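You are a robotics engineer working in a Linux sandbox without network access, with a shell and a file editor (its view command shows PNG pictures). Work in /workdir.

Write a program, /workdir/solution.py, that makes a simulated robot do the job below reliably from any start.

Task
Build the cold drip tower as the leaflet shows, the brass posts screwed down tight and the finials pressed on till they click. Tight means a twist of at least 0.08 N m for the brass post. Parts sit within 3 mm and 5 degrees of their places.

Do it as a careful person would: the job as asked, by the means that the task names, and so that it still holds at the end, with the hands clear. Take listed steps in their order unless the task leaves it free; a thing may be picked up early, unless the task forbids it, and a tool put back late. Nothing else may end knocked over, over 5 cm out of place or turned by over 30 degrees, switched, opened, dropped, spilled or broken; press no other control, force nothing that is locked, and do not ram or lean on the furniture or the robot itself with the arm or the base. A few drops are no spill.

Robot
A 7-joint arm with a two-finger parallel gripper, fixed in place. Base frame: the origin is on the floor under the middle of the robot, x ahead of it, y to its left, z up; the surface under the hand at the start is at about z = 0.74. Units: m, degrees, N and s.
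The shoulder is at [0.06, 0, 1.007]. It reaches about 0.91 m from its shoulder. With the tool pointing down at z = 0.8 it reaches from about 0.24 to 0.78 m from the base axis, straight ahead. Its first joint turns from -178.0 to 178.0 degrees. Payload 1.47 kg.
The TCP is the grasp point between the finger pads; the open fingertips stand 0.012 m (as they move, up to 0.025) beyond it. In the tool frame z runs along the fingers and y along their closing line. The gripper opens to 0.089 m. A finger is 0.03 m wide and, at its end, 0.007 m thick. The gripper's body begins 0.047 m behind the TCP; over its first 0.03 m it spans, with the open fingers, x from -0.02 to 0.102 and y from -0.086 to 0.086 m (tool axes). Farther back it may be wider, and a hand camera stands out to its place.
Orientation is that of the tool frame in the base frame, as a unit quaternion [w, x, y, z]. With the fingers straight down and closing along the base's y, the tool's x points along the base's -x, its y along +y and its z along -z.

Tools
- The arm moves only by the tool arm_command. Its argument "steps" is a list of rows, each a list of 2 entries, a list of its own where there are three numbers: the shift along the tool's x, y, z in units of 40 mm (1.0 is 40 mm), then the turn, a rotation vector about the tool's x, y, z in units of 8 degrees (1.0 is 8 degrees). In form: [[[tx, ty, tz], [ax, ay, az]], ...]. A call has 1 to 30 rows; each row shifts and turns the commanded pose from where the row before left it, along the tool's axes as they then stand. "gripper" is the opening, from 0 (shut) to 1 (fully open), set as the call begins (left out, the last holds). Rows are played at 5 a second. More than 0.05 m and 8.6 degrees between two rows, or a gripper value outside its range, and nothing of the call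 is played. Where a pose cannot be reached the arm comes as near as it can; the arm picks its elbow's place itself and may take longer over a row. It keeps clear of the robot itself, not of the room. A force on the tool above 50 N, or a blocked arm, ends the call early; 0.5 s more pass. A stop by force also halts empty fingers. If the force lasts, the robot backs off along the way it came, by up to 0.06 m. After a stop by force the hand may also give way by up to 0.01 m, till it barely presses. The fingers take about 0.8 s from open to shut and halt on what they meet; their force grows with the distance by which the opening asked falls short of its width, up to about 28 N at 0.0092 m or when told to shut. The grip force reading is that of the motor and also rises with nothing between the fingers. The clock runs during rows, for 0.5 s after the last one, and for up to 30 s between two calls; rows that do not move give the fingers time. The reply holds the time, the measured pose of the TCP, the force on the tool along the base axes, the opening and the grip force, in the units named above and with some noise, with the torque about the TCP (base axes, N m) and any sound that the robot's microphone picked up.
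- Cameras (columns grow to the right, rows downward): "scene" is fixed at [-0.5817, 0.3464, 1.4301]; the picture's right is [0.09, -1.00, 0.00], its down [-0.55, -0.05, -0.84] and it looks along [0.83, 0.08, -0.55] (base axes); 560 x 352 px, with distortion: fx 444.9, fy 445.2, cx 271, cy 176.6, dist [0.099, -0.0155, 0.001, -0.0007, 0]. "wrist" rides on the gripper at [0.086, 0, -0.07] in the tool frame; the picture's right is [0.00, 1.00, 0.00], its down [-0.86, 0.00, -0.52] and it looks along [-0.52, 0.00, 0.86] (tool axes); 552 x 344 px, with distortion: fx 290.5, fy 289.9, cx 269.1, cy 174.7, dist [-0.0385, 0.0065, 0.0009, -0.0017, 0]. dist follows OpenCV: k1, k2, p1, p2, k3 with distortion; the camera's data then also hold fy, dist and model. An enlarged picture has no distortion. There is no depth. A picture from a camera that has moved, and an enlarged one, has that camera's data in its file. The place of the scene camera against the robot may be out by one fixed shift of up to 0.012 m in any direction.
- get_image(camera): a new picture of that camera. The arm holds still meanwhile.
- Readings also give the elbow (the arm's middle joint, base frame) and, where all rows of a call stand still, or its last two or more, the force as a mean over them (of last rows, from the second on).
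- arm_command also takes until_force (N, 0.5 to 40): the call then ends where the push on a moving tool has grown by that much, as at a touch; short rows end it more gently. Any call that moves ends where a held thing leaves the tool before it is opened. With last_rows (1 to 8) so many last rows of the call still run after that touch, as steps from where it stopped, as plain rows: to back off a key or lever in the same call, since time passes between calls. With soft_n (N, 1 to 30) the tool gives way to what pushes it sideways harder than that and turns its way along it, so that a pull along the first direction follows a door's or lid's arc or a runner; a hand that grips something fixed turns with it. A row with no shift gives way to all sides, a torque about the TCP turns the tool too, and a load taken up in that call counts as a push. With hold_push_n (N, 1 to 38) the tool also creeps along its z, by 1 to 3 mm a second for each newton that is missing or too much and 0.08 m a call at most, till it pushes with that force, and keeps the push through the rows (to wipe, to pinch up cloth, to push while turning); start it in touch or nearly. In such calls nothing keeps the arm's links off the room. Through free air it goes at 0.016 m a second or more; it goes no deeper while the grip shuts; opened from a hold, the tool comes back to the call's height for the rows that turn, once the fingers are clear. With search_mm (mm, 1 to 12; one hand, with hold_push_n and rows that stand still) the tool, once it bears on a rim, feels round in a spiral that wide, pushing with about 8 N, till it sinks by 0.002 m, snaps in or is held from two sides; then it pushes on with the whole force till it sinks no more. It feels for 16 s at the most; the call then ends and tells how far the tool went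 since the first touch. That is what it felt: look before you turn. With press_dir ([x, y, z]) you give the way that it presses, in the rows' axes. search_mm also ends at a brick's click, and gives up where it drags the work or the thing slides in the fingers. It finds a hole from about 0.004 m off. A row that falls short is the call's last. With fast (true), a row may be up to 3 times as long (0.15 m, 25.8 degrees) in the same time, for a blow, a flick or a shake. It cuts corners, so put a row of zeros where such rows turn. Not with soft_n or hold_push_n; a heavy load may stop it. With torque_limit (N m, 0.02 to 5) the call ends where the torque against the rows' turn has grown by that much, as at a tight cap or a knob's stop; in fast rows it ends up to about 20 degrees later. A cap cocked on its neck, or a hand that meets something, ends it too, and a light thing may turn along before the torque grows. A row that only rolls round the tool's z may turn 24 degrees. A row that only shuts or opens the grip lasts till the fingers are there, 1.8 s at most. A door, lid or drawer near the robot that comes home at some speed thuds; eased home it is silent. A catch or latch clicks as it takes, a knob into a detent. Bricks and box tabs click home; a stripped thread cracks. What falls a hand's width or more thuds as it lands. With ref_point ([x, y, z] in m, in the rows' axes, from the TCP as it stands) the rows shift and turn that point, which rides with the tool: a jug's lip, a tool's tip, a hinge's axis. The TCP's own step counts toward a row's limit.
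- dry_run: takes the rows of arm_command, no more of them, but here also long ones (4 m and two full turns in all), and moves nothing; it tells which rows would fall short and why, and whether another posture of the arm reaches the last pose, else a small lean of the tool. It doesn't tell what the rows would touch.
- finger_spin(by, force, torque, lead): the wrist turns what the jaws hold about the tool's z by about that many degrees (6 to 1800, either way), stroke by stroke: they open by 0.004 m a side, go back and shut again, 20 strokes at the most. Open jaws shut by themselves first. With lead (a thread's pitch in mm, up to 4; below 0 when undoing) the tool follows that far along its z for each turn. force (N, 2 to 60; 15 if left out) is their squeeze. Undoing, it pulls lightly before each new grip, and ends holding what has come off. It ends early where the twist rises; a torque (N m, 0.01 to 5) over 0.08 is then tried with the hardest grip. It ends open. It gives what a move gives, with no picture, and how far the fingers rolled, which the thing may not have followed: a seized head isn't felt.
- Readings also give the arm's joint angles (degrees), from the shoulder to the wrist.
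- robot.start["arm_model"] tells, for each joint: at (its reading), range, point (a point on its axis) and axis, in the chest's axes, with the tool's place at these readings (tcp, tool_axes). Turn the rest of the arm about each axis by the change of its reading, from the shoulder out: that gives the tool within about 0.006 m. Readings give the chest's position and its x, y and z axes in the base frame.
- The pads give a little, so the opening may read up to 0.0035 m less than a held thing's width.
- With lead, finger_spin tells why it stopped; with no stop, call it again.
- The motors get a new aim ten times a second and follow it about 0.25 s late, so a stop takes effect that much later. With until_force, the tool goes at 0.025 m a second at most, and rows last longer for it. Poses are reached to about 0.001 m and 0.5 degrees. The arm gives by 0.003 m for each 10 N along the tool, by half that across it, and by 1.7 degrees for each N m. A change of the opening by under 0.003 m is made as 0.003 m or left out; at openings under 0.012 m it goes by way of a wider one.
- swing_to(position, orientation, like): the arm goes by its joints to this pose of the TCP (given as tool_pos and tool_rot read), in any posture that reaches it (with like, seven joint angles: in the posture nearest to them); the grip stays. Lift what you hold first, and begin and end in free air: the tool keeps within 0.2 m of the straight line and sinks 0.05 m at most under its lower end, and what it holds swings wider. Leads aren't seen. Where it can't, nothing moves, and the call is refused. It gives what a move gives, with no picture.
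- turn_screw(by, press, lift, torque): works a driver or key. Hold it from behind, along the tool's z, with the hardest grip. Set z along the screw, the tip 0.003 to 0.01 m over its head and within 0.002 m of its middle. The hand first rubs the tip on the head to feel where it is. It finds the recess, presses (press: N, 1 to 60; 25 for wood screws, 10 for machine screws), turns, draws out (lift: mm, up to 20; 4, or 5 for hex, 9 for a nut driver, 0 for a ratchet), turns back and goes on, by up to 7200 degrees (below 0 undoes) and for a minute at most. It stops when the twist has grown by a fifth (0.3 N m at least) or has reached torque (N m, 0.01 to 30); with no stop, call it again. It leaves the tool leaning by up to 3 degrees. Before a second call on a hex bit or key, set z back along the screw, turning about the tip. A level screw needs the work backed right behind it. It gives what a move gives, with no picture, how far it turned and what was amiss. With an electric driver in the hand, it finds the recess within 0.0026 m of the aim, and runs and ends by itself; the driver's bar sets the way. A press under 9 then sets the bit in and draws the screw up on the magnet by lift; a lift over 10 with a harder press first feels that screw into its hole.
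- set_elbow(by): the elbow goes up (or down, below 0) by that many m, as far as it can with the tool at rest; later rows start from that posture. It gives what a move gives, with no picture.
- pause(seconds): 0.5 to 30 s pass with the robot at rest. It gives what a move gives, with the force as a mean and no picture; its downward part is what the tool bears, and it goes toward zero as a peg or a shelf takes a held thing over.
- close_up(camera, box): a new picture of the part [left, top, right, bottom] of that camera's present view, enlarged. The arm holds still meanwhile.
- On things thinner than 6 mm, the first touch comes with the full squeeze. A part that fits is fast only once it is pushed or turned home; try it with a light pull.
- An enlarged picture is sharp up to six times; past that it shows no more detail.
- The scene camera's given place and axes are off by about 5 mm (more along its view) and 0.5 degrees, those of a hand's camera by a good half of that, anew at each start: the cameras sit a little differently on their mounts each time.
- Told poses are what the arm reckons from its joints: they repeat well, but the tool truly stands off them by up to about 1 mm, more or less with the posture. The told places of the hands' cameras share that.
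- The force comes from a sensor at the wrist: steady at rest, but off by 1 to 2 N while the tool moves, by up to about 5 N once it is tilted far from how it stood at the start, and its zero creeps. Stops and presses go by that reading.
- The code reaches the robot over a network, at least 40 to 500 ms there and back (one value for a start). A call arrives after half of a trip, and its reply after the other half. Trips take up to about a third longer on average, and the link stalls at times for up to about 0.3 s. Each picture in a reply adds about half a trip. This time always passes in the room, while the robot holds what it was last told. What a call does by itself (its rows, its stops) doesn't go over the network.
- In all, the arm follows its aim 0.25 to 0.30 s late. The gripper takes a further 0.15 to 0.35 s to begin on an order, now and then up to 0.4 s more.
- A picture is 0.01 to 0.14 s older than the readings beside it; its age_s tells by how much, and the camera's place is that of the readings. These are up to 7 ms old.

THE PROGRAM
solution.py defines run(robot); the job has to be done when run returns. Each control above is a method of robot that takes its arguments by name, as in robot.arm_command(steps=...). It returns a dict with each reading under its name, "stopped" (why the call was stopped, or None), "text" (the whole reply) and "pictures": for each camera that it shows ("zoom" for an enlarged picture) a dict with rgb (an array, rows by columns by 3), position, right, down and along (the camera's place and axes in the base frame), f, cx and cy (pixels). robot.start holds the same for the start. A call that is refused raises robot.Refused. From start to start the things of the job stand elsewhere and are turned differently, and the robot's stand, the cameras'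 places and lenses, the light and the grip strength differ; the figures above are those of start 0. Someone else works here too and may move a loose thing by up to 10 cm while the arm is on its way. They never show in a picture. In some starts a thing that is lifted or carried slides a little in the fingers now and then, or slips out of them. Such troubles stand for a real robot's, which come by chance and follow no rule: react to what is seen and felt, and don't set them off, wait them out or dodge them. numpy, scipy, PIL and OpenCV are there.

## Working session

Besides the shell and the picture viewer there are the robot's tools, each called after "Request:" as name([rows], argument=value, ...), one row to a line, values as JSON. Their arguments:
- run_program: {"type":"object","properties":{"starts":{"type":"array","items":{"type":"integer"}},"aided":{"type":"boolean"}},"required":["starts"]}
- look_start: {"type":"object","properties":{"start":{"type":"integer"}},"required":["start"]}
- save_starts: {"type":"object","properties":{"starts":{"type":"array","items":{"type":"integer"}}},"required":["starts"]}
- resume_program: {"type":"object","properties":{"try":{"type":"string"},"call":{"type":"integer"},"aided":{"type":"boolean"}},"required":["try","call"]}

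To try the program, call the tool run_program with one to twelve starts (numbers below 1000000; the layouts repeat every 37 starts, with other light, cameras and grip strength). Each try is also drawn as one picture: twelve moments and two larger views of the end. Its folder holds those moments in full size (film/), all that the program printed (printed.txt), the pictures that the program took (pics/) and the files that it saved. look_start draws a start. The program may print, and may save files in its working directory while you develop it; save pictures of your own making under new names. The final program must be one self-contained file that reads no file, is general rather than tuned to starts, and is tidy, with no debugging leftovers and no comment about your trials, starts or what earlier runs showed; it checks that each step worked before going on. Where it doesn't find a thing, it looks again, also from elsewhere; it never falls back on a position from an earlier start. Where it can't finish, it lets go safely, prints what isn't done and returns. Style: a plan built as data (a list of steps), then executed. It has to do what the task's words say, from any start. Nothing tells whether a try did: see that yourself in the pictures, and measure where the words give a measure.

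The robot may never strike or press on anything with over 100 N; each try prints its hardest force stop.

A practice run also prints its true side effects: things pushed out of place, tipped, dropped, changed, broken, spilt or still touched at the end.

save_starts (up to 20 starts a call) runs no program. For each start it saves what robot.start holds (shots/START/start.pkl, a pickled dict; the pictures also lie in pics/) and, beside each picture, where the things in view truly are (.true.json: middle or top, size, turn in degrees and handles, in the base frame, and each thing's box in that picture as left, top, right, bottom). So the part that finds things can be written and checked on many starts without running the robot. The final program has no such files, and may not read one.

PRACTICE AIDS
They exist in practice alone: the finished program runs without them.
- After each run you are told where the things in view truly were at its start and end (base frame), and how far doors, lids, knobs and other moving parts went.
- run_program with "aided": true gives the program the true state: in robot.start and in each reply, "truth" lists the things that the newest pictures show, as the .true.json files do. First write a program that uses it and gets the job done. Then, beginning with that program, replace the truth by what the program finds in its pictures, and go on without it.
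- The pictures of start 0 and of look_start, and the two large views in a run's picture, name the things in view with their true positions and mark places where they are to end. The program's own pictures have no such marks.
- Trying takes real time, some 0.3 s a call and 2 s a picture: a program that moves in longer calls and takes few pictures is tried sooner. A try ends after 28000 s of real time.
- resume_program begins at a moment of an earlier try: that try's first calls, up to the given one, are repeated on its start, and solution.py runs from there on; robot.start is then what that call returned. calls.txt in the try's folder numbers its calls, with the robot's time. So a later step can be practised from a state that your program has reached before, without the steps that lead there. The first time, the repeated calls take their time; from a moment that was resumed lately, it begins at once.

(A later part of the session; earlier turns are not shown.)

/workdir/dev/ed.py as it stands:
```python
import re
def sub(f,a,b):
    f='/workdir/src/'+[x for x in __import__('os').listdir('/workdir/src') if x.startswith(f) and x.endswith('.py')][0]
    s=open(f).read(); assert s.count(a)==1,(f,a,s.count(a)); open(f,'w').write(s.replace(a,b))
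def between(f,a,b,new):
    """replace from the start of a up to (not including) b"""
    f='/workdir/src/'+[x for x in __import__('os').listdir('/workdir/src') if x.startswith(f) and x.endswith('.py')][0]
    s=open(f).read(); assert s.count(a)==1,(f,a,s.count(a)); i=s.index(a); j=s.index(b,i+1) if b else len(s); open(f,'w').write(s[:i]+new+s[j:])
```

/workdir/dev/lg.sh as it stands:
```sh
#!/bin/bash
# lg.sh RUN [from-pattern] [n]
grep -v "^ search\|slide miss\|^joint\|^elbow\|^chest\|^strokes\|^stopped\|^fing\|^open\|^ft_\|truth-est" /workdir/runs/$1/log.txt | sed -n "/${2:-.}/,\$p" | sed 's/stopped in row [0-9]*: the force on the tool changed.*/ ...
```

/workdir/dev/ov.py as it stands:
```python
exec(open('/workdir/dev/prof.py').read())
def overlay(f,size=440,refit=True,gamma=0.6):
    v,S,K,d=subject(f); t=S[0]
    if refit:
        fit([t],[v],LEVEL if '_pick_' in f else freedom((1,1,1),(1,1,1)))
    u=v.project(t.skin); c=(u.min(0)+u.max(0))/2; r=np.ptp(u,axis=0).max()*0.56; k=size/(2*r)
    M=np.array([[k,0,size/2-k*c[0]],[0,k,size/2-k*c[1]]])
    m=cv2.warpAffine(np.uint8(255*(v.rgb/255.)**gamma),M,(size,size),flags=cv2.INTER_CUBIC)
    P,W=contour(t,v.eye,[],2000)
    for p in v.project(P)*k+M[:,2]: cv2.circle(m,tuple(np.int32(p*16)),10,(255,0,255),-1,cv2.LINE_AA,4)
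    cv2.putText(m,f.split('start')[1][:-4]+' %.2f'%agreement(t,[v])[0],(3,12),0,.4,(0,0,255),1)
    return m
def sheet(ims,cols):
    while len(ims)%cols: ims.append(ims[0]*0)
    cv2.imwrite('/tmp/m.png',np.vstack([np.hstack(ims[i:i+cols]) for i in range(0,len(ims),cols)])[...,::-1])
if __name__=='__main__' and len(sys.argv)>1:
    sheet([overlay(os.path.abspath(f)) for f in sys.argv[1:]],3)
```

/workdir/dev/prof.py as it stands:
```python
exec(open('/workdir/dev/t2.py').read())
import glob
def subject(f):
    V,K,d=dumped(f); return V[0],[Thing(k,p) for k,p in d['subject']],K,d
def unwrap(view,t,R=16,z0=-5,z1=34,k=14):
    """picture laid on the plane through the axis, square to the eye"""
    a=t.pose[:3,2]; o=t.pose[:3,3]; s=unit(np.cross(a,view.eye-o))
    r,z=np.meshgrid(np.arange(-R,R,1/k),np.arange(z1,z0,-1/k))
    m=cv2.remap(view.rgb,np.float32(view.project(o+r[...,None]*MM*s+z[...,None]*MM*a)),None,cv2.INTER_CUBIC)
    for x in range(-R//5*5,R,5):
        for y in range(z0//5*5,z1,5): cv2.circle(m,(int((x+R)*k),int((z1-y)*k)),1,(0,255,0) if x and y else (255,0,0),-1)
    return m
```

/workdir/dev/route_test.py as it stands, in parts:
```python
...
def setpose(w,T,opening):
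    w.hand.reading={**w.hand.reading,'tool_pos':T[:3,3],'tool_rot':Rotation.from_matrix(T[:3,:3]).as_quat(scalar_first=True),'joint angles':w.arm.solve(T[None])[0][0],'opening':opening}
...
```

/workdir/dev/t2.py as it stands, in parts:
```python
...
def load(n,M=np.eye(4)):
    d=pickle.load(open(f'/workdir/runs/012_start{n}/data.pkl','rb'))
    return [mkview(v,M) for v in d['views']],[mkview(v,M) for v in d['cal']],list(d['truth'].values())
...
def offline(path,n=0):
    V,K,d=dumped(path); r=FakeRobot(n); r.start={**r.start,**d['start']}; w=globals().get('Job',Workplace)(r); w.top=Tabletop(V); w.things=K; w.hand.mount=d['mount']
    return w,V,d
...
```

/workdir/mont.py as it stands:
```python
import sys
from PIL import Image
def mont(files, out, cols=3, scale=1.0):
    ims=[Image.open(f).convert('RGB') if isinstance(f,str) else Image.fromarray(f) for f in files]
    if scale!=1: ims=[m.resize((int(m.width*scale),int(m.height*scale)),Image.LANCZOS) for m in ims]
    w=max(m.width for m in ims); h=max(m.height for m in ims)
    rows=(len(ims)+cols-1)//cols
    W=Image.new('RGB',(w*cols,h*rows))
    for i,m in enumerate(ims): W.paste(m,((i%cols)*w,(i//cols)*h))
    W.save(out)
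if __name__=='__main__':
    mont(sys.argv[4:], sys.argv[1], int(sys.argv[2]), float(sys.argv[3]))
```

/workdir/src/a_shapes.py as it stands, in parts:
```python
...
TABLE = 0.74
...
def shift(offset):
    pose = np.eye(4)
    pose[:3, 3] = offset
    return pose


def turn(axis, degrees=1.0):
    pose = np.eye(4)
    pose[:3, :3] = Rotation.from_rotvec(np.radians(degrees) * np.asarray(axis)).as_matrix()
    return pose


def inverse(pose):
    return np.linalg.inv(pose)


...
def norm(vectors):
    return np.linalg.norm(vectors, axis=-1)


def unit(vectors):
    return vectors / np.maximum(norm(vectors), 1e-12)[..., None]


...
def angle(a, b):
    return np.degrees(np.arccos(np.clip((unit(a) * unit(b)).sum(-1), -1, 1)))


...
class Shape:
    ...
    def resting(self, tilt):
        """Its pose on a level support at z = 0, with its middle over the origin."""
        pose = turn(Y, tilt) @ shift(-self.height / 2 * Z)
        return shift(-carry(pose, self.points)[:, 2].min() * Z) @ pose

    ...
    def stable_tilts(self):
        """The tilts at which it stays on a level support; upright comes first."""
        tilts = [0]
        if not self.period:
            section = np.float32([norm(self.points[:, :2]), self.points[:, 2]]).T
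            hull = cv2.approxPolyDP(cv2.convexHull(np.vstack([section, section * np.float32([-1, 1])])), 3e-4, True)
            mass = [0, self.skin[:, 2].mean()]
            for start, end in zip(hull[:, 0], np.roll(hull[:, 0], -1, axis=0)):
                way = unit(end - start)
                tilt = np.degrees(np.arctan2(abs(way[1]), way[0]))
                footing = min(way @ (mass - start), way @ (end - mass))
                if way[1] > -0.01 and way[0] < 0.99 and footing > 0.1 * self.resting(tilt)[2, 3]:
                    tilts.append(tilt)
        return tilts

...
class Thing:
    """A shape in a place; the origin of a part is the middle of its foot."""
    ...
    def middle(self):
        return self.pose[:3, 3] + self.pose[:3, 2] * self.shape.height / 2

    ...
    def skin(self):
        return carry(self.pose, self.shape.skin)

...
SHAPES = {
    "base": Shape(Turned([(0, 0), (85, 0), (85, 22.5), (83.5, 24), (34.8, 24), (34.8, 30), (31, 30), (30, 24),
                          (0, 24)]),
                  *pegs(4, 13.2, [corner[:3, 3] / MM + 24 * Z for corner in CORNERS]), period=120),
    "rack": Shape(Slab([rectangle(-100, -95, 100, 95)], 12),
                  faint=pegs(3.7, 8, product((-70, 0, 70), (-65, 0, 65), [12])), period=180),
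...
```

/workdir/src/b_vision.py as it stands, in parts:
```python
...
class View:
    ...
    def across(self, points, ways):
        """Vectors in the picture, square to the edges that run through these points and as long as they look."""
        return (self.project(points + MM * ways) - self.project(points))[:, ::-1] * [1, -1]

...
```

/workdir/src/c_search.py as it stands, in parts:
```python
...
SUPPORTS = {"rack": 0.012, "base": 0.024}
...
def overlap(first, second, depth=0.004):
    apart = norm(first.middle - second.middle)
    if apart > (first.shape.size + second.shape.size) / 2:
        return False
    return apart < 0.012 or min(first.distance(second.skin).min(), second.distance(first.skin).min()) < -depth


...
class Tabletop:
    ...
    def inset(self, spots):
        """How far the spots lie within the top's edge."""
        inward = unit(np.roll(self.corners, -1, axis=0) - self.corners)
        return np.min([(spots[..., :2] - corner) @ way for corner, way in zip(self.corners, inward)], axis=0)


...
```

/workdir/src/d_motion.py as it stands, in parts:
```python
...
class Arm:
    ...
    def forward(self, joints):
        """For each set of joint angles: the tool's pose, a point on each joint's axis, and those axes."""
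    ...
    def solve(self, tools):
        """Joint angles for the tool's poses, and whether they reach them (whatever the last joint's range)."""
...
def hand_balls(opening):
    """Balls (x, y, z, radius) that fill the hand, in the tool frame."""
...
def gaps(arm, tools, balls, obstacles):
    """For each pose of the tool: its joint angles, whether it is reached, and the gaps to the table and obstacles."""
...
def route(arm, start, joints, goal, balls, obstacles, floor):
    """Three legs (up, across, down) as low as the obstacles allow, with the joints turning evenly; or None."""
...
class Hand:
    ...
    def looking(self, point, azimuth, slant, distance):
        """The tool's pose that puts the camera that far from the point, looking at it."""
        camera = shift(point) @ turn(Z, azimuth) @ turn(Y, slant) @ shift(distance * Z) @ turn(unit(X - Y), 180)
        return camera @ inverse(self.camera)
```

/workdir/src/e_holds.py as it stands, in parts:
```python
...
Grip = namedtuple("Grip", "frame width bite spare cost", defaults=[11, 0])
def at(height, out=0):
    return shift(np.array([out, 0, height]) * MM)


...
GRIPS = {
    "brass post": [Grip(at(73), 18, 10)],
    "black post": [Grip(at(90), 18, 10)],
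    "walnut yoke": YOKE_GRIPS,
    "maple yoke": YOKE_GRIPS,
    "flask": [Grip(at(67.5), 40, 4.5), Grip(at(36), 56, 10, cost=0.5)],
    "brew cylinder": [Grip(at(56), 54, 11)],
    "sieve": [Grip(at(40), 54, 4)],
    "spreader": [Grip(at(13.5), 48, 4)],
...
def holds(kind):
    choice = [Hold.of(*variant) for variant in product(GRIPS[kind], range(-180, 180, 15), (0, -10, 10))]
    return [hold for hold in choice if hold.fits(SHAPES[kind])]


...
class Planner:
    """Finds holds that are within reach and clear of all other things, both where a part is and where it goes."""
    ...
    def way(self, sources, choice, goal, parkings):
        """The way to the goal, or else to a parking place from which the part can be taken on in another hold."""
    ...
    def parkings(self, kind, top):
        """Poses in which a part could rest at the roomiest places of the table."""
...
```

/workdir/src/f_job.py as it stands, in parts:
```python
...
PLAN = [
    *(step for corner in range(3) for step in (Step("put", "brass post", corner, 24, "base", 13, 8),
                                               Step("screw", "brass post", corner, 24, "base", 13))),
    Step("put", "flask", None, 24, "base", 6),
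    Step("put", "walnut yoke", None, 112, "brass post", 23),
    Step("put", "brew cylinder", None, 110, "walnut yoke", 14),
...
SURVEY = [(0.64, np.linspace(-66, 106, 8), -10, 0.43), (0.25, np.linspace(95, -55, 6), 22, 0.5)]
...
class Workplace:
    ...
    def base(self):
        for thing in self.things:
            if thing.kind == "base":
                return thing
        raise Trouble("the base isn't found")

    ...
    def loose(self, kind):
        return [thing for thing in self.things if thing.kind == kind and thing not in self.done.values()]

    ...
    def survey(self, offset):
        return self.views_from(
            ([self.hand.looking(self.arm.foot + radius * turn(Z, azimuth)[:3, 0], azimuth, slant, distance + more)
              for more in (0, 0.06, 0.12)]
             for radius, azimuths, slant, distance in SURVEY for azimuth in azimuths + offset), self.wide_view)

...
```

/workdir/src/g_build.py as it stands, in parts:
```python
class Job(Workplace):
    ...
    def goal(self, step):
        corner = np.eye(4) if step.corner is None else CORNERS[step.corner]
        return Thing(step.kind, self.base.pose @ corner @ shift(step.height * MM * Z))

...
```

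```bash
cd /workdir && cat > /tmp/t1.py <<'EOF'
import sys; sys.argv=sys.argv[:1]
exec(open('/workdir/dev/ov.py').read())
w,V,d=offline('016_start9/again399.pkl',0)
for v in V: print(v.eye, v.pose[:3,2])
EOF
python3 /tmp/t1.py; dev/lg.sh 016_start9 "LOST" 60; ls runs/016_start9/s | sort -n | tail -12 | tr '\n' ' '
```

```text
[0.0192 0.4344 1.2044] [ 0.034  -0.3696 -0.9286]
[0.2423 0.3972 1.2042] [-0.1512 -0.3428 -0.9272]
[0.417  0.2516 1.2046] [-0.3094 -0.2129 -0.9268]
[0.4944 0.0406 1.2044] [-0.3699 -0.0379 -0.9283]
[ 0.4562 -0.1822  1.2058] [-0.3351  0.1547 -0.9294]
[ 0.3118 -0.356   1.2052] [-0.2165  0.3026 -0.9282]
 LOST black post [0.25 0.66 0.84] foot 0.039 inset 0.348 from tower 0.312 opening 0.0079
TROUBLE the black post slipped out of the fingers
STEP put the black post at corner 1 t 845.7 real 858 calls 329
 confirm rack 0.87 [ 0.25 -0.36 -0. ]
 confirm cup 0.91 [ 0.14 -0.64 0. ]
 confirm water cylinder 0.83 [ 0.3 -0.79 -0. ]
 confirm black post 0.86 [-0.13 -0.48 0. ]
 confirm black post 0.87 [-0.9 -0.38 0. ]
 confirm valve 0.85 [ 0.24 -1.08 -0. ]
 confirm finial 0.8 [ 0.06 -0.01 0.15]
 confirm finial 0.7 [ 0.25 -0.48 -0.89]
 tower 0.74 [-0.04 0.64 0. ] [-0. 0. 0.02]
 confirm cup 0.9 [-0.32 0.69 0. ]
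 confirm valve 0.89 [-0.45 0.98 0. ]
 confirm finial 0.72 [-0.57 0.65 0.4 ]
 built brass post [0.87]
 built brass post [0.64]
 built brass post [0.55]
 built walnut yoke [0.6]
 built spreader [0.95]
 way 0.68 to goal tilts [15, 15] 0.018
 confirm black post 0.21 [0.32 1.37 0. ]
TROUBLE the black post isn't seen where it was
STEP put the black post at corner 1 t 993.1 real 1396 calls 406
 confirm rack 0.98 [-0.05 0.03 -0. ]
 confirm cup 0.94 [ 0.24 -0.36 -0. ]
 confirm lid 0.9 [-0.31 -1.4 -0. ]
 confirm water cylinder 0.84 [0.05 0.07 0. ]
 confirm black post 0.83 [ 0.69 -0.09 0. ]
 confirm valve 0.88 [ 0.42 -0.75 -0. ]
 confirm finial 0.76 [ 0.01 0.07 -0.33]
 confirm finial 0.76 [ 0.08 -0.21 -0.13]
 way 1.48 to goal tilts [15, 15] 0.018
 confirm black post 0.83 [-0.37 0.56 0. ]
 gripped 0.0175 0.018 [-0.3, -0.2, 0.2]
 carry 5 10.94
 in hand 0.82 [ 0.31 -0.9 -2.33] [ 0. -2.1 -0. ]
 seat [0.93 0.86 0.74] [0.03 0.6 0. ]
 touch 0.5 [-0.36 0.48 0.46] [-0.2, -0.6, 0.1] F
 sighting black post 0.86 [0.01 0.13 0.8 ] 0.1
STEP put the black post at corner 2 t 1075.3 real 1467 calls 451
 way 7.87 to goal tilts [14, 75] 0.018
 confirm black post 0.91 [0.4 0.42 0.39]
 gripped 0.0175 0.018 [-0.2, -0.2, 0.2]
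 carry 3 8.71
 in hand 0.85 [ 0.01 -0.04 -0.02] [-0. 0.3 0. ]
 seat [0.86 0.68 0.52] [0.67 0.14 0. ]
 touch 9.4 [ 0.66 -0.07 9.44] [-0.8, -0.7, 0.7] F
 searched -0.4 [-3.44 5.53 -0.36] [-5.6, -6.4, 7.0] None
 sighting black post 0.8 [ 0.13 -0.37 -0.26] 0.3
STEP put the black post at corner 3 t 1129.8 real 1549 calls 467
TROUBLE there is no room to take the black post to its place
STEP put the black post at corner 3 t 1129.8 real 1553 calls 467
TROUBLE there is no room to take the black post to its place
STEP put the black post at corner 3 t 1129.8 real 1556 calls 467
TROUBLE there is no room to take the black post to its place
STEP put the black post at corner 3 t 1129.8 real 1559 calls 467
TROUBLE there is no room to take the black post to its place
STEP put the black post at corner 3 t 1129.8 real 1563 calls 467
TROUBLE there is no room to take the black post to its place
194.pkl 214.pkl 224.pkl 243.pkl 260.pkl 284.pkl 301.pkl 319.pkl 329.pkl 406.pkl 451.pkl 467.pkl 
```

```bash
cd /workdir && cat > /tmp/t1.py <<'EOF'
import sys; sys.argv=sys.argv[:1]
exec(open('/workdir/dev/ov.py').read())
exec(open('/workdir/dev/route_test.py').read().split('def simulate')[0].split('\n',1)[1])
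w,V,d=offline('016_start9/again350.pkl',0)
w.hand.camera=inverse(d['tool'])@V[-1].told
setpose(w,d['tool'],0.008); print(w.hand.joints, d['tool'][:3,3])
for radius, azimuths, slant, distance in SURVEY:
  for az in azimuths:
    g=w.hand.looking(w.arm.foot + radius * turn(Z, az)[:3, 0], az, slant, distance)
    balls=hand_balls(0)
    col=np.array([shift(r*Z)@g for r in (0,.03,.06)])
    r=route(w.arm,w.hand.tool,w.hand.joints,g,balls,w.things,0.16)
    print(round(az),g[:3,3],w.arm.solve(g[None]),gaps(w.arm,col,balls,w.things)[2].min().round(3),r is not None)
EOF
python3 /tmp/t1.py; grep -n "" runs/016_start9/calls.txt | sed -n 345,362p | cut -c1-150
```

```text
[ 71.6193  45.1758   0.      56.1427   7.7849  74.0186 -58.835 ] [0.2504 0.6662 0.9473]
-66 [ 0.2822 -0.4987  1.0535] (array([[-65.9766, -11.1234,   0.    , 133.0099,  -0.2118,  17.0271,   0.2887]]), array([ True])) 0.168 False
-41 [ 0.4696 -0.3611  1.0535] (array([[-41.4052, -11.1234,   0.    , 133.0099,  -0.2118,  17.0271,   0.2887]]), array([ True])) 0.168 False
-17 [ 0.5827 -0.158   1.0535] (array([[-16.8338, -11.1234,   0.    , 133.0099,  -0.2118,  17.0271,   0.2887]]), array([ True])) 0.168 False
8 [0.6012 0.0737 1.0535] (array([[  7.7377, -11.1234,   0.    , 133.0099,  -0.2118,  17.0271,   0.2887]]), array([ True])) 0.129 False
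32 [0.5216 0.2921 1.0535] (array([[ 32.3091, -11.1234,   0.    , 133.0099,  -0.2118,  17.0271,   0.2887]]), array([ True])) 0.04 False
57 [0.3584 0.4577 1.0535] (array([[ 56.8805, -11.1234,   0.    , 133.0099,  -0.2118,  17.0271,   0.2887]]), array([ True])) 0.04 False
81 [0.1411 0.5404 1.0535] (array([[ 81.452 , -11.1234,   0.    , 133.0099,  -0.2118,  17.0271,   0.2887]]), array([ True])) 0.162 False
106 [-0.0908  0.5252  1.0535] (array([[106.0234, -11.1234,   0.    , 133.0099,  -0.2118,  17.0271,   0.2887]]), array([ True])) 0.168 False
95 [0.0281 0.3616 1.1204] (array([[ 95.0748, -29.0975,   0.    , 121.4242,  -0.0503,  78.5866,   0.1512]]), array([ True])) 0.211 True
65 [0.2131 0.3291 1.1204] (array([[ 65.0748, -29.0975,   0.    , 121.4242,  -0.0503,  78.5866,   0.1512]]), array([ True])) 0.165 True
35 [0.357  0.2084 1.1204] (array([[ 35.0748, -29.0975,   0.    , 121.4242,  -0.0503,  78.5866,   0.1512]]), array([ True])) 0.123 True
5 [0.4213 0.032  1.1204] (array([[  5.0748, -29.0975,   0.    , 121.4242,  -0.0503,  78.5866,   0.1512]]), array([ True])) 0.211 True
-25 [ 0.3888 -0.153   1.1204] (array([[-24.9252, -29.0975,   0.    , 121.4242,  -0.0503,  78.5866,   0.1512]]), array([ True])) 0.211 True
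-55 [ 0.2681 -0.2969  1.1204] (array([[-54.9252, -29.0975,   0.    , 121.4242,  -0.0503,  78.5866,   0.1512]]), array([ True])) 0.211 True
345:345 866.9 s arm_command
346:346 867.2 s close_up
347:347 867.7 s close_up
348:348 868.1 s close_up
349:349 868.5 s close_up
350:350 868.9 s close_up
351:351 903.3 s arm_command
352:352 904.4 s set_elbow
353:353 905.8 s arm_command
354:354 906.1 s close_up
355:355 906.5 s close_up
356:356 906.9 s close_up
357:357 907.3 s close_up
358:358 907.7 s close_up
359:359 909.1 s set_elbow
360:360 911.7 s arm_command
361:361 913.2 s arm_command
362:362 913.5 s close_up
```

```bash
cd /workdir && cat > /tmp/e1.py <<'EOF'
exec(open('/workdir/dev/ed.py').read())
between('d','def route(arm','class Hand:','''def raised(arm, path, needed, balls, obstacles, floor):
    """The path as one arch, at least as high as needed and clear of the obstacles; None if the arm can't follow it."""
    path = path.copy()
    for _ in range(30):
        arch = np.minimum(np.maximum.accumulate(needed), np.maximum.accumulate(needed[::-1])[::-1])
        path[:, 2, 3] = np.maximum(needed, uniform_filter1d(maximum_filter1d(arch, 3), 3))
        _, reached, gap = gaps(arm, path, balls, obstacles)
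        short = np.maximum(floor - gap[:, 0], 0.02 * (gap[:, 2:] < 0.02).any(1))
        if short.max() < 0.001:
            return path if reached[1:].all() and gap[1:, 1].min() > 0 else None
        needed = np.where(short > 0, path[:, 2, 3] + short, needed)
    return None


def route(arm, start, joints, goal, balls, obstacles, floor):
    """Three legs (up, across, down) with the joints turning evenly, and as low as can be; or None."""
    (last,), (reached,) = arm.solve(goal[None])
    if not reached or abs(last[6]) > arm.ROLL_LIMIT + 8:
        return None
    path = arm.forward(np.linspace(joints, last, 3 + int(np.abs(last - joints) @ [9, 9, 3, 9, 4, 4, 2] / 20)))[0]
    path[0], path[-1] = start, goal
    heights = path[:, 2, 3]
    low = np.r_[heights[0], np.full(len(path) - 2, min(heights[0], heights[-1])), heights[-1]]
    for needed in (low, heights):
        if (across := raised(arm, path, needed, balls, obstacles, floor)) is not None:
            return [[start, across[0]], across, [across[-1], goal]]
    return None


''')
EOF
python3 /tmp/e1.py; python3 /tmp/t1.py | awk '{print $NF}' | tr '\n' ' '
```

```text
0.9473] True True True True True True True True True True True True True True 
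```

```bash
cd /workdir && ls runs/013_start*/survey.pkl | wc -l; cat > dev/fall_test.py <<'EOF'
import sys; A2=sys.argv[1:]; sys.argv=sys.argv[:1]
exec(open('/workdir/dev/t2.py').read())
def trial(n,kind,rng):
    w,V,d=offline(f'013_start{n}/survey.pkl',n)
    steps=[s for s in PLAN if s.action=='put']; mine=[s for s in steps if s.kind==kind]; step=mine[rng.integers(len(mine))]
    for s in steps:
        if not w.loose(s.kind): return None
        src=w.loose(s.kind)[0]; w.things.remove(src)
        if s is step: break
        g=w.goal(s); w.things.append(g); w.done[s]=g
    sh=SHAPES[kind]; others=w.loose(kind)
    for _ in range(200):
        tilt=rng.choice(sh.stable_tilts); u=rng.random()**2
        p=src.middle*(1-u)+w.base.middle*u+rng.normal(0,0.04,3); p[2]=TABLE
        for t in w.things:
            if t.kind in SUPPORTS and t.distance(p[None]+0.006*Z)[0]<0: p[2]=TABLE+SUPPORTS[t.kind]
        t=Thing(kind,shift(p)@turn(Z,rng.uniform(0,360))@sh.resting(tilt))
        if w.top.inset(p)>0.02 and not any(overlap(t,o,0.0005) for o in w.things): break
    else: return None
    w.things.append(t); g=w.goal(step); out=[]; t0=time.time(); first=t
    for _ in range(3):
        P=Planner(w.arm,w.things)
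        try: way=P.way([t],holds(kind),g,P.parkings(kind,w.top))
        except Trouble: out.append('FAIL'); break
        out.append(round(way.cost))
        if way.target is g: break
        w.things.remove(t); t=way.target; w.things.append(t)
    else: out.append('LOOP')
    near=min((o.distance(first.skin).min().round(3),o.kind) for o in w.things if o is not t and o is not first and not(o.kind in SUPPORTS and first.pose[2,3]>0 and first.skin[:,2].min()>TABLE+0.005))
    return round(tilt),out,round(time.time()-t0),n,first.middle.round(2).tolist(),near
N=int(A2[0])
for kind in A2[1:] or GRIPS:
    rng=np.random.default_rng(1); R=[r for r in (trial(int(rng.integers(20)),kind,rng) for _ in range(N)) if r]
    bad=[r for r in R if isinstance(r[1][-1],str)]
    print(kind,np.round(SHAPES[kind].stable_tilts),f'bad {len(bad)}/{len(R)}','hops',Counter((r[0],len(r[1])) for r in R if r not in bad).most_common(),'tmax',max(r[2] for r in R),flush=True)
    for r in bad[:6]: print('    ',r[0],r[1],r[3:5],float(r[5][0]),r[5][1])
EOF
(timeout 570 python3 dev/fall_test.py 24 "black post" "brass post" "finial" "valve" "lid" > /tmp/o1.txt 2>&1 &  timeout 570 python3 dev/fall_test.py 16 "flask" "brew cylinder" "sieve" "spreader" "water cylinder" "walnut yoke" "maple yoke" > /tmp/o2.txt 2>&1; wait); cat /tmp/o1.txt /tmp/o2.txt
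```

```text
9
Traceback (most recent call last):
  File "/workdir/dev/fall_test.py", line 33, in <module>
    rng=np.random.default_rng(1); R=[r for r in (trial(int(rng.integers(20)),kind,rng) for _ in range(N)) if r]
                                                ^^^^^^^^^^^^^^^^^^^^^^^^^^^^^^^^^^^^^^^^^^^^^^^^^^^^^^^^^
  File "/workdir/dev/fall_test.py", line 33, in <genexpr>
    rng=np.random.default_rng(1); R=[r for r in (trial(int(rng.integers(20)),kind,rng) for _ in range(N)) if r]
                                                 ~~~~~^^^^^^^^^^^^^^^^^^^^^^^^^^^^^^^^
  File "/workdir/dev/fall_test.py", line 4, in trial
    w,V,d=offline(f'013_start{n}/survey.pkl',n)
          ~~~~~~~^^^^^^^^^^^^^^^^^^^^^^^^^^^^^^
  File "<string>", line 50, in offline
  File "<string>", line 47, in dumped
FileNotFoundError: [Errno 2] No such file or directory: '/workdir/runs/013_start9/survey.pkl'
Traceback (most recent call last):
  File "/workdir/dev/fall_test.py", line 33, in <module>
    rng=np.random.default_rng(1); R=[r for r in (trial(int(rng.integers(20)),kind,rng) for _ in range(N)) if r]
                                                ^^^^^^^^^^^^^^^^^^^^^^^^^^^^^^^^^^^^^^^^^^^^^^^^^^^^^^^^^
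  File "/workdir/dev/fall_test.py", line 33, in <genexpr>
    rng=np.random.default_rng(1); R=[r for r in (trial(int(rng.integers(20)),kind,rng) for _ in range(N)) if r]
                                                 ~~~~~^^^^^^^^^^^^^^^^^^^^^^^^^^^^^^^^
  File "/workdir/dev/fall_test.py", line 4, in trial
    w,V,d=offline(f'013_start{n}/survey.pkl',n)
          ~~~~~~~^^^^^^^^^^^^^^^^^^^^^^^^^^^^^^
  File "<string>", line 50, in offline
  File "<string>", line 47, in dumped
FileNotFoundError: [Errno 2] No such file or directory: '/workdir/runs/013_start9/survey.pkl'
```

```bash
cd /workdir && ls runs/01[3-9]_start*/survey.pkl | tr '\n' ' '; python3 - <<'EOF'
s=open('/workdir/dev/fall_test.py').read()
s=s.replace("offline(f'013_start{n}/survey.pkl',n)","offline(RUNS[n],0); n=RUNS[n].split('/')[3]").replace("def trial","import glob\nRUNS=sorted({int(f.split('start')[1].split('/')[0])%37:f for f in sorted(glob.glob('/workdir/runs/01[3-9]_start*/survey.pkl'))}.values())\ndef trial").replace("rng.integers(20)","rng.integers(len(RUNS))")
open('/workdir/dev/fall_test.py','w').write(s)
EOF
(timeout 560 python3 dev/fall_test.py 24 "black post" "brass post" "finial" "valve" "lid" > /tmp/o1.txt 2>&1 &  timeout 560 python3 dev/fall_test.py 16 "flask" "brew cylinder" "sieve" "spreader" "water cylinder" "walnut yoke" "maple yoke" > /tmp/o2.txt 2>&1; wait); cat /tmp/o1.txt /tmp/o2.txt
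```

```text
runs/013_start0/survey.pkl runs/013_start1/survey.pkl runs/013_start10/survey.pkl runs/013_start11/survey.pkl runs/013_start3/survey.pkl runs/013_start5/survey.pkl runs/013_start6/survey.pkl runs/013_start7/survey.pkl runs/013_start8/survey.pkl runs/014_start0/survey.pkl runs/014_start3/survey.pkl runs/015_start0/survey.pkl runs/015_start11/survey.pkl runs/015_start3/survey.pkl runs/015_start5/survey.pkl runs/015_start6/survey.pkl runs/015_start7/survey.pkl runs/016_start1/survey.pkl runs/016_start10/survey.pkl runs/016_start2/survey.pkl runs/016_start4/survey.pkl runs/016_start8/survey.pkl runs/016_start9/survey.pkl black post [ 0. 90.] bad 0/24 hops [((0, 1), 20), ((90, 1), 4)] tmax 4
brass post [ 0. 90.] bad 5/24 hops [((0, 1), 15), ((90, 2), 2), ((90, 1), 2)] tmax 9
flask [  0. 180.  90.] bad 0/16 hops [((0, 1), 5), ((90, 1), 4), ((180, 2), 4), ((90, 2), 3)] tmax 17
brew cylinder [  0.  53.  91. 180.] bad 0/16 hops [((53, 1), 8), ((0, 1), 3), ((180, 2), 2), ((91, 1), 2), ((91, 2), 1)] tmax 10
sieve [  0. 180.  81.] bad 8/16 hops [((81, 1), 3), ((0, 1), 3), ((180, 2), 1), ((81, 2), 1)] tmax 11
     180 ['FAIL'] ('016_start9', [0.51, -0.03, 0.76]) 0.1 base
     180 ['FAIL'] ('016_start1', [0.26, -0.2, 0.76]) 0.1 base
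     180 ['FAIL'] ('015_start11', [0.37, -0.13, 0.76]) 0.035 base
     180 ['FAIL'] ('015_start3', [0.61, -0.11, 0.76]) 0.1 base
     180 ['FAIL'] ('015_start5', [0.46, -0.37, 0.76]) 0.1 base
     180 ['FAIL'] ('015_start3', [0.6, 0.0, 0.76]) 0.094 maple yoke
spreader [  0. 180.] bad 7/16 hops [((0, 1), 9)] tmax 2
     180 ['FAIL'] ('016_start9', [0.33, 0.31, 0.77]) 0.007 brass post
     180 ['FAIL'] ('016_start2', [0.39, -0.21, 0.75]) 0.037 base
     180 ['FAIL'] ('016_start8', [0.32, -0.12, 0.75]) 0.094 base
     180 ['FAIL'] ('016_start8', [0.32, -0.15, 0.75]) 0.1 base
     180 ['FAIL'] ('015_start11', [0.29, -0.14, 0.75]) 0.085 base
     180 ['FAIL'] ('015_start0', [0.29, 0.32, 0.77]) 0.023 flask
water cylinder [  0. 180.  90.] bad 1/16 hops [((0, 1), 6), ((90, 1), 5), ((180, 2), 2), ((180, 3), 2)] tmax 28
     180 ['FAIL'] ('016_start8', [0.33, 0.04, 0.8]) 0.016 brass post
walnut yoke [0] bad 0/16 hops [((0, 1), 16)] tmax 0
maple yoke [0] bad 0/16 hops [((0, 1), 16)] tmax 1
```

```bash
cd /workdir && sed -i 's/r\[5\]\[1\])$/r[5][1],flush=True)/' dev/fall_test.py && cat > /tmp/e1.py <<'EOF'
exec(open('/workdir/dev/ed.py').read())
sub('e','''    "brass post": [Grip(at(73), 18, 10)],
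    "black post": [Grip(at(90), 18, 10)],
''','''    "brass post": [Grip(at(73), 18, 10), Grip(at(48), 18, 6, 8, 2), Grip(at(20), 18, 6, 8, 2)],
    "black post": [Grip(at(90), 18, 10), Grip(at(56), 18, 6, 8, 2), Grip(at(20), 18, 6, 8, 2)],
''')
sub('e','''"sieve": [Grip(at(40), 54, 4)],''','''"sieve": [Grip(at(40), 54, 4), Grip(at(12), 44, 6, cost=2)],''')
sub('a','footing > 0.1 * self.resting(tilt)[2, 3]','footing > 0.08 * self.resting(tilt)[2, 3]')
EOF
python3 /tmp/e1.py; python3 - <<'EOF'
s=open('/workdir/dev/fall_test.py').read()
s=s.replace("    w,V,d=offline(RUNS[n],0); n=RUNS[n].split('/')[3]","    w=copy(scene(n)); w.things=[copy(t) for t in w.things]; w.done={}; n=RUNS[n].split('/')[3]").replace("def trial","@cache\ndef scene(n): return offline(RUNS[n],0)[0]\ndef trial")
s=s.replace("tilt=rng.choice(sh.stable_tilts);","tilt=rng.choice(sh.stable_tilts[1:] or [0]);")
open('/workdir/dev/fall_test.py','w').write(s)
EOF
(timeout 500 python3 dev/fall_test.py 24 "black post" "brass post" "lid" "sieve" "spreader" > /tmp/o1.txt 2>&1 &  timeout 500 python3 dev/fall_test.py 12 "valve" "finial" > /tmp/o2.txt 2>&1; wait); cat /tmp/o1.txt /tmp/o2.txt
```

```text
black post [ 0. 90.] bad 0/24 hops [((90, 1), 23), ((90, 2), 1)] tmax 19
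brass post [ 0. 90.] bad 2/24 hops [((90, 1), 16), ((90, 2), 6)] tmax 29
     90 ['FAIL'] ('016_start2', [0.55, 0.13, 0.76]) 0.001 brass post
     90 ['FAIL'] ('015_start5', [0.44, 0.24, 0.76]) 0.006 finial
valve [  0. 180.  60. 144.] bad 0/12 hops [((144, 3), 6), ((180, 3), 3), ((144, 2), 3)] tmax 40
```

```bash
cd /workdir && cat > /tmp/t1.py <<'EOF'
import sys; sys.argv=['x','0','none']
src=open('/workdir/dev/fall_test.py').read().split('N=int')[0]
exec(src)
import cProfile
kind=os.environ['K']; rng=np.random.default_rng(1)
print(kind,SHAPES[kind].stable_tilts,len(holds(kind)),flush=True)
for i in range(12): print(trial(int(rng.integers(len(RUNS))),kind,rng),flush=True)
EOF
(K=finial timeout 280 python3 /tmp/t1.py > /tmp/o1.txt 2>&1 &  K=lid timeout 280 python3 /tmp/t1.py > /tmp/o2.txt 2>&1; wait); cat /tmp/o1.txt /tmp/o2.txt
```

```text
finial [0, np.float32(156.03752), np.float32(180.0), np.float32(84.64417)] 216
(85, [7], 4, '015_start7', [0.51, 0.2, 0.76], (np.float64(0.1), 'brass post'))
(180, [3, 18, 7], 172, '016_start9', [0.13, 0.58, 0.77], (np.float64(0.076), 'finial'))
(156, ['FAIL'], 9, '015_start7', [0.32, 0.2, 0.75], (np.float64(0.001), 'water cylinder'))
(85, [6], 3, '015_start5', [0.62, 0.15, 0.75], (np.float64(0.05), 'rack'))
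(85, [7], 3, '015_start5', [0.44, 0.34, 0.76], (np.float64(0.1), 'brass post'))
lid [0, np.float32(141.34018), np.float32(180.0)] 89
(141, ['FAIL'], 5, '015_start7', [0.29, -0.08, 0.76], (np.float64(0.017), 'base'))
(141, ['FAIL'], 27, '016_start4', [0.36, 0.34, 0.76], (np.float64(0.059), 'rack'))
(141, ['FAIL'], 29, '015_start11', [0.38, 0.32, 0.77], (np.float64(0.1), 'brass post'))
(180, ['FAIL'], 25, '016_start9', [0.21, 0.43, 0.75], (np.float64(0.022), 'cup'))
(180, ['FAIL'], 25, '016_start2', [0.52, 0.14, 0.77], (np.float64(0.1), 'brass post'))
(180, ['FAIL'], 22, '016_start8', [0.37, 0.18, 0.75], (np.float64(0.014), 'base'))
(141, ['FAIL'], 23, '016_start8', [0.35, 0.21, 0.76], (np.float64(0.024), 'cup'))
(141, ['FAIL'], 18, '016_start8', [0.33, 0.07, 0.78], (np.float64(0.026), 'brass post'))
(141, ['FAIL'], 21, '015_start3', [0.1, 0.67, 0.76], (np.float64(0.1), 'base'))
(180, ['FAIL'], 20, '016_start4', [0.35, 0.33, 0.75], (np.float64(0.064), 'rack'))
(141, ['FAIL'], 23, '016_start4', [0.36, 0.31, 0.76], (np.float64(0.042), 'rack'))
(180, ['FAIL'], 18, '015_start7', [0.24, -0.09, 0.75], (np.float64(0.067), 'base'))
```

```bash
cd /workdir && for r in 016_start1 016_start2 016_start4 016_start8 016_start10 016_start9; do echo == $r; sed -n '/STEP put the walnut yoke/,/STEP put the black post at corner 1/p' runs/$r/log.txt | grep "in hand\|seat\|touch\|sighting\|truth-est.*\(hand\|check\)\|searched\|way" | sed 's/stopped in row.*//; s/  */ /g; s/truth-est v.[0-9]*_/T:/; s/0000000[0-9]*//' | tr '\n' ';' | sed 's/; way/\n way/g' | cut -c1-420; echo; done
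```

```text
== 016_start1
 way 1.14 to goal tilts [0, 0] 0.026; in hand 0.76 [-0.12 0.04 0.15] [ 0. 0.2 -0.1]; T:hand_walnutyoke [16.28 -0.23 0.07] tilt 0 0.6; seat [0.95 0.94 0.86] [ 0. -0.62 -0. ]; touch 0.5 [-0.25 0.15 0.47] [-0.7, -0.2, 1.1] ; sighting walnut yoke 0.63 [-0.04 -0.25 1.02] 0.3; T:check_walnutyoke [15.65 -0.34 -1.02] tilt 0 0.3
 way 3.45 to goal tilts [30, 30] 0.054
 way 3.78 to goal tilts [30, 30] 0.054; in hand 0.39 [-1.5 -0.02 0.03] [ 0.1 -3.1 -0. ]; T:hand_brewcylinder [ 5.19 -0.35 1.11] tilt 0 3.4; seat [0.8 0.72 0.71] [ 0.62 -0.29 -0. ]; touch 12.7 [-0.93 0.14 12.73] [-0.9, -0.1, 0.2] ; searched -1.4 [-1.33 0.04 -1.37] [-1.1, -0.5, 1.2] ; sighting brew cylinder 0.68 [-0.73 0.17 -1. ] 0.4; T:check_brewcylinder [ 3.26 -0.55 0.75] tilt 0 0.4
 way 2.15 to goal tilts [0, 0] 0.054; in hand 0.72 [-0.02 -0.1 0.03] [0.1 0. 0. ]; T:hand_sieve [ 1.24 -0.58 0.3 ] tilt 1 0.4; seat [0.95 0.66 0.66] [ 0.74 0.01 -0. ]; touch -0.1 [ 1.68 0.45 -0.1 ] [-0.5, -0.2, 0.7] ; sighting sieve 0.73 [ 0.42 0.29 -1.82] 0.3; T:check_sieve [ 2.1 -0.89 1.92] tilt 0 0.3
 way 1.59 to goal tilts [0, 0] 0.048; in hand 0.9 [ 0.06 0.09 -0.08] [ 0. -0.2 0. ]; T:hand_spreader [ 0.64 -0.5 0.66] tilt 0 0.0; seat [0.91 0.79 0.74] [ 1.11 -0.03 -0. ]; touch -0.3 [ 0.7 -0.25 -0.26] [-0.3, -0.2, 1.1] ; sighting spreader 0.92 [ 0.32 -0.41 -1.23] 0.4; T:check_spreader [ 1.27 -0.18 1.23] tilt 0 0.4;

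== 016_start2
 way 1.22 to goal tilts [0, 0] 0.026; in hand 0.71 [-0.02 -0.01 0.01] [0.1 0. 0. ]; T:hand_walnutyoke [15.92 0.37 -0.36] tilt 1 0.2; seat [0.94 0.92 0.88] [ 0.15 -0.04 -0. ]; touch 0.6 [1.02 0.3 0.59] [0.2, 0.1, 1.3] ; sighting walnut yoke 0.64 [ 0.49 0.18 -0.47] 1.3; T:check_walnutyoke [17.17 0.29 0.47] tilt 0 1.3
 way 0.13 to goal tilts [0, 0] 0.054; in hand 0.73 [-0.07 0.15 0.15] [ 0.2 -0.3 -0. ]; T:hand_brewcylinder [ 0.93 -0.32 0.04] tilt 1 0.5; seat [0.95 0.78 0.69] [ 0.38 0.42 -0. ]; touch -0.2 [ 0.28 0.26 -0.19] [0.3, 0.3, 1.2] ; sighting brew cylinder 0.71 [ 0.33 0.01 -0.95] 0.1; T:check_brewcylinder [ 0.42 -0.52 0.7 ] tilt 0 0.1
 way 1.81 to goal tilts [0, 0] 0.054; in hand 0.69 [-0.13 0.08 0.21] [ 0.1 -0.3 -0. ]; T:hand_sieve [ 0.4 0.04 -0.17] tilt 0 0.5; seat [0.93 0.73 0.71] [ 0.41 0.14 -0. ]; touch -0.0 [ 1.46 -0.45 -0.03] [0.4, 0.0, 1.2] ; sighting sieve 0.75 [ 0.14 -0.02 -0.18] 1.1; T:check_sieve [ 1.27 -0.58 0.28] tilt 0 1.1
 way 2.15 to goal tilts [0, 0] 0.048;TROUBLE the fingers met something on their way
 way 2.15 to goal tilts [0, 0] 0.048; in hand 0.92 [-0.02 0.07 -0.02] [-0. 0.1 0. ]; T:hand_spreader [-0.73 -0.15 -0.7 ] tilt 0 0.5; seat [0.93 0.77 0.69] [ 0.55 0.26 -0. ]; touch 0.3 [-0.02 -0.12 0.3 ] [0.3, -0.1, 1.1] ; sighting spreader 0.93 [-0.17 0.18 -0.82] 0.2; T:check_spreader [0.25 0.25 0.82] tilt 0 0.2;

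== 016_start4
 way 1.07 to goal tilts [0, 0] 0.026; in hand 0.7 [ 0.02 -0.04 -0.03] [-0. 0.1 0.1]; T:hand_walnutyoke [15.62 0.39 -0.11] tilt 0 0.1; seat [0.95 0.91 0.9 ] [ 0.04 -0.07 -0. ]; touch 0.2 [0.6 0.43 0.17] [-0.7, 0.1, 0.3] ; sighting walnut yoke 0.63 [ 0.33 0.14 -0.85] 1.1; T:check_walnutyoke [15.29 -0.13 0.85] tilt 0 1.1
 way 0.67 to goal tilts [15, 15] 0.054; in hand 0.59 [-0.09 0.08 0.13] [ 0. 0.3 -0. ]; T:hand_brewcylinder [ 0.71 -0.86 1.63] tilt 0 0.2; seat [0.89 0.66 0.6 ] [ 0.45 -0.06 -0. ]; touch 10.1 [ 0.06 0.34 10.14] [-1.3, 0.4, -1.1] ; sighting brew cylinder 0.74 [ 0.39 -0.02 -1.89] 0.2; T:check_brewcylinder [ 1.24 -0.01 1.64] tilt 0 0.2
 way 1.46 to goal tilts [0, 0] 0.054; in hand 0.7 [-0.23 -0.07 0.27] [ 0.1 -0.5 0. ]; T:hand_sieve [-0.24 -0.11 0.17] tilt 0 0.4; seat [0.86 0.69 0.68] [ 0.57 -0.33 0. ]; touch -0.3 [ 0.4 -0.73 -0.27] [-0.5, 0.2, 0.4] ; sighting sieve 0.78 [-0.26 -0.5 -1.19] 1.0; T:check_sieve [-0.37 -0.4 1.29] tilt 0 1.0
 way 1.8 to goal tilts [0, 0] 0.048; in hand 0.93 [-0.1 0.02 0.07] [ 0.1 0. -0. ]; T:hand_spreader [-1.15 -0.37 -0.18] tilt 0 0.5; seat [0.86 0.79 0.72] [ 0.27 -0.49 0. ]; touch -0.0 [ 0.05 0.27 -0.02] [-0.4, 0.3, 0.2] ; sighting spreader 0.97 [-0.19 -0.52 -1.15] 0.0; T:check_spreader [-1.07 0.53 1.15] tilt 0 0.0;

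== 016_start8
 way 1.27 to goal tilts [0, 0] 0.026; in hand 0.78 [-0.03 -0.02 0.02] [ 0. -0.2 0. ]; T:hand_walnutyoke [16.89 -0.25 -0.4 ] tilt 1 0.2; seat [0.93 0.89 0.86] [-0.04 0.06 -0. ]; touch 0.5 [ 0.64 -0.44 0.54] [0.3, 0.4, -0.2] ; sighting walnut yoke 0.62 [ 0.2 -0.29 0.05] 0.8; T:check_walnutyoke [16.47 0.3 -0.05] tilt 0 0.8
 way 0.15 to goal tilts [0, 0] 0.054
 way 0.15 to goal tilts [0, 0] 0.054; in hand 0.63 [-0.23 -0.09 0.15] [ 0.1 0.1 -0. ]; T:hand_brewcylinder [1.29 0.16 0.03] tilt 0 0.0; seat [0.93 0.75 0.67] [ 0.92 -0.29 -0. ]; touch -0.5 [ 0.38 0.17 -0.48] [0.4, 0.5, -0.1] ; sighting brew cylinder 0.74 [ 0.45 -0.09 -0.89] 0.8; T:check_brewcylinder [ 1.97 -0.09 0.64] tilt 0 0.8
 way 1.9 to goal tilts [0, 0] 0.054; in hand 0.67 [-0.26 0.07 0.23] [-0.3 0.4 -0. ]; T:hand_sieve [ 0.65 -0.31 -0.19] tilt 0 0.3; seat [0.9 0.71 0.68] [ 0.84 0.03 -0. ]; touch 0.3 [0.35 0.39 0.3 ] [0.4, 0.5, 0.3] ; sighting sieve 0.76 [ 0.13 0.11 -1.01] 1.1; T:check_sieve [ 1.38 -0.34 1.11] tilt 0 1.1
 way 3.63 to goal tilts [15, 15] 0.048; in hand 0.78 [0.03 0.09 0.17] [ 0. 1.8 -0. ]; T:hand_spreader [0.23 0.07 0.08] tilt 0 1.7; seat [0.73 0.73 0.69] [0.73 0.07 0. ]; touch 1.0 [0.97 0.32 0.98] [-0.1, 0.3, 0.3] ; sighting spreader 0.94 [ 0.43 0.11 -1.06] 0.7; T:check_spreader [1.38 0.69 1.06] tilt 0 0.7;

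== 016_start10
 way 1.28 to goal tilts [0, 0] 0.026; in hand 0.61 [-0.07 -0.02 0.07] [ 0. 0.2 -0.1]; T:hand_walnutyoke [11.93 11.49 0.09] tilt 0 0.1; seat [0.95 0.92 0.85] [-0.13 -0.4 -0. ]; touch 0.0 [ 0.81 0.05 -0. ] [-0.1, -0.3, 0.0] ; sighting walnut yoke 0.67 [ 0.51 -0.34 -0.23] 0.8; T:check_walnutyoke [12.2 10.92 0.23] tilt 0 0.8
 way 0.13 to goal tilts [0, 0] 0.054; in hand 0.71 [-0.27 0.14 0.11] [-0. -0.2 0. ]; T:hand_brewcylinder [ 1.17 0.16 -0.12] tilt 1 0.2; seat [0.96 0.69 0.67] [ 0.17 0.32 -0. ]; touch 0.2 [ 0.73 -0.15 0.17] [-0.2, -0.5, 0.2] ; sighting brew cylinder 0.75 [ 0.51 0.33 -0.64] 0.5; T:check_brewcylinder [2.09 0.1 0.39] tilt 0 0.5
 way 1.91 to goal tilts [0, 0] 0.054; in hand 0.56 [-0.72 -0.5 0.18] [ 0. -0.9 -0. ]; T:hand_sieve [ 1.84 -0.27 0.26] tilt 0 0.9; seat [0.94 0.74 0.71] [ 0.36 0.32 -0. ]; touch -0.1 [ 1.19 0.65 -0.06] [0.2, 0.2, 0.3] ; sighting sieve 0.73 [ 0.48 0.77 -1.66] 0.1; T:check_sieve [2.27 0.88 1.76] tilt 0 0.1
 way 2.05 to goal tilts [0, 0] 0.048; in hand 0.91 [-0.3 0.2 -0.01] [-0.1 -0.1 -0. ]; T:hand_spreader [ 0.97 -0.21 -0.2 ] tilt 1 0.3; seat [0.9 0.83 0.73] [ 0.63 0.54 -0. ]; touch 0.1 [0.64 0.64 0.11] [-0.1, -0.3, 0.1] ; sighting spreader 0.97 [-0.02 0.78 -1.27] 0.3; T:check_spreader [ 0.78 -0.18 1.27] tilt 0 0.3;

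== 016_start9
 way 1.14 to goal tilts [0, 0] 0.026; in hand 0.76 [-0.04 -0.6 -4.75] [ 0.1 -5.3 0.1]; T:hand_walnutyoke [10.54 10.78 -0.77] tilt 5 5.3; seat [0.85 0.82 0.81] [-0.18 0.23 -0. ]; touch 1.0 [-0.28 -0.12 0.99] [-0.9, 0.1, 0.9] ; sighting walnut yoke 0.8 [ 0.06 -0.34 0.04] 0.6; T:check_walnutyoke [10.77 10.79 -0.04] tilt 0 0.6
 way 0.13 to goal tilts [0, 0] 0.054; in hand 0.58 [ 0.09 -0.24 -18.28] [-0.1 -0.4 0. ]; T:hand_brewcylinder [0.12 1.27 0.86] tilt 1 0.4; seat [0.93 0.89 0.76] [ 0.12 -0.41 -0. ]; in hand 0.58 [ 0.16 -0.07 -18.36] [-0.2 -0.4 0. ]; T:hand_brewcylinder [0.4 1.32 1.25] tilt 0 0.2; seat [0.92 0.88 0.7 ] [ 0.01 -0.14 -0. ]; touch 10.7 [ 0.29 -0.11 10.7 ] [-0.6, -0.1, 0.0] ; sighting brew cylinder 0.71 [ 0.07 -0.29 -1.18] 
 way 1.72 to goal tilts [0, 0] 0.054; in hand 0.74 [-0.74 -0.98 -0.82] [-0. -2.1 -0. ]; T:hand_sieve [0.78 1.41 0.76] tilt 0 2.0; seat [0.91 0.67 0.65] [ 0.23 0.46 -0. ]; touch -0.9 [ 0.06 0.2 -0.88] [-0.2, -0.1, 0.6] ; sighting sieve 0.83 [-0.01 0.01 -0.47] 0.7; T:check_sieve [-0.35 0.34 0.57] tilt 0 0.7
 way 3.35 to goal tilts [15, 15] 0.048; in hand 0.65 [0.09 0.03 0.16] [-0. 1.7 0. ]; T:hand_spreader [-0.57 -0.04 -0.79] tilt 0 1.9; seat [0.7 0.69 0.67] [0.1 0.23 0. ]; touch 0.8 [0.25 0.89 0.86] [0.0, 0.0, 0.6] ; sighting spreader 0.93 [-0.17 -0.1 -0.85] 0.2; T:check_spreader [-1.02 0.57 0.85] tilt 0 0.2;
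```

```bash
cd /workdir && cat > dev/bias.py <<'EOF'
import sys; A2=sys.argv[1:]; sys.argv=sys.argv[:1]
exec(open('/workdir/dev/ov.py').read())
from collections import defaultdict
R=defaultdict(list)
for f in sorted(sum((glob.glob(f'/workdir/runs/{r}_start*/v/*.pkl') for r in A2),[])):
    what=f.split('_')[-2]
    if what=='seat': continue
    d=pickle.load(open(f,'rb')); kind,pose=d['subject'][0]; t=Thing(kind,pose)
    near=[k for k in d['truth'] or [] if NAMES.get(k['name'],k['name'])==kind and 'centre' in k]
    if not near or 'yoke' in kind: continue
    k=min(near,key=lambda k:norm(k['centre']-t.middle)); e=(k['centre']-t.middle)*1000
    if norm(e)>6 or angle(pose[:3,2],Z)>10: continue
    a=unit((t.middle-d['views'][0]['pose'][:3,3])*(X+Y))
    R[kind,what].append([e@a,e@np.cross(Z,a),e[2]])
for k in sorted(R): r=np.array(R[k]); print(k,len(r),'mean',r.mean(0).round(1),'sd',r.std(0).round(1))
EOF
python3 dev/bias.py 016
```

```text
('black post', 'check') 16 mean [-0.4  0.2 -0.4] sd [0.6 0.5 0.8]
('black post', 'hand') 16 mean [-0.7  0.2  0.2] sd [0.8 0.5 0.6]
('black post', 'pick') 17 mean [-0.8  0.4  0. ] sd [0.7 0.4 0. ]
('brass post', 'check') 26 mean [-0.3  0.1 -0.6] sd [0.6 0.5 0.9]
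('brass post', 'hand') 13 mean [-0.9  0.1  0.1] sd [0.6 0.6 0.5]
('brass post', 'pick') 13 mean [-0.8  0.2 -0.5] sd [0.8 0.6 0. ]
('brew cylinder', 'check') 6 mean [-1.7  0.1  0.8] sd [0.8 0.9 0.4]
('brew cylinder', 'hand') 7 mean [-1.7  0.1  0.7] sd [1.4 0.4 0.6]
('brew cylinder', 'pick') 8 mean [-1.8  0.5 -0.3] sd [1.1 0.5 0. ]
('finial', 'check') 16 mean [-0.2 -0.1  0.4] sd [0.7 0.3 0.8]
('finial', 'hand') 9 mean [ 0.1 -0.1  0.4] sd [1.  0.3 0.5]
('flask', 'check') 6 mean [-0.4  0.1  0.2] sd [1.  0.5 1. ]
('flask', 'hand') 6 mean [-0.4  0.  -0.1] sd [1.  0.4 0.3]
('flask', 'pick') 8 mean [-0.9  0.2 -0. ] sd [1.1 0.7 0. ]
('lid', 'check') 4 mean [-1.   0.2  0.4] sd [0.4 0.2 0.2]
('lid', 'hand') 4 mean [-0.   0.1 -1.2] sd [0.7 0.3 0.9]
('lid', 'pick') 5 mean [-0.3  0.4 -0.5] sd [0.7 0.2 0. ]
('sieve', 'check') 6 mean [-1.2  0.4  1.2] sd [1.  0.4 0.6]
('sieve', 'hand') 6 mean [-0.8  0.4  0.2] sd [0.6 0.5 0.3]
('sieve', 'pick') 6 mean [-0.5  0.1 -0.4] sd [0.9 0.6 0. ]
('spreader', 'check') 6 mean [-0.3 -0.1  1.1] sd [0.9 0.6 0.2]
('spreader', 'hand') 6 mean [ 0.2  0.4 -0.2] sd [0.5 0.5 0.5]
('spreader', 'pick') 7 mean [-0.3 -0.  -0.4] sd [0.8 0.7 0.3]
('valve', 'check') 4 mean [-1.3  0.2  1.4] sd [0.8 0.3 0.5]
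('valve', 'hand') 4 mean [ 0.1 -0.  -0.3] sd [0.5 0.3 0.9]
('valve', 'pick') 3 mean [-0.2 -0.3 -0.5] sd [0.7 0.4 0. ]
('water cylinder', 'check') 4 mean [-0.3  0.2 -0.7] sd [0.6 0.2 0.4]
('water cylinder', 'hand') 4 mean [-0.2  0.4 -0.6] sd [0.9 0.1 0.1]
('water cylinder', 'pick') 4 mean [-0.3  0.5 -0. ] sd [0.9 0.7 0. ]
```

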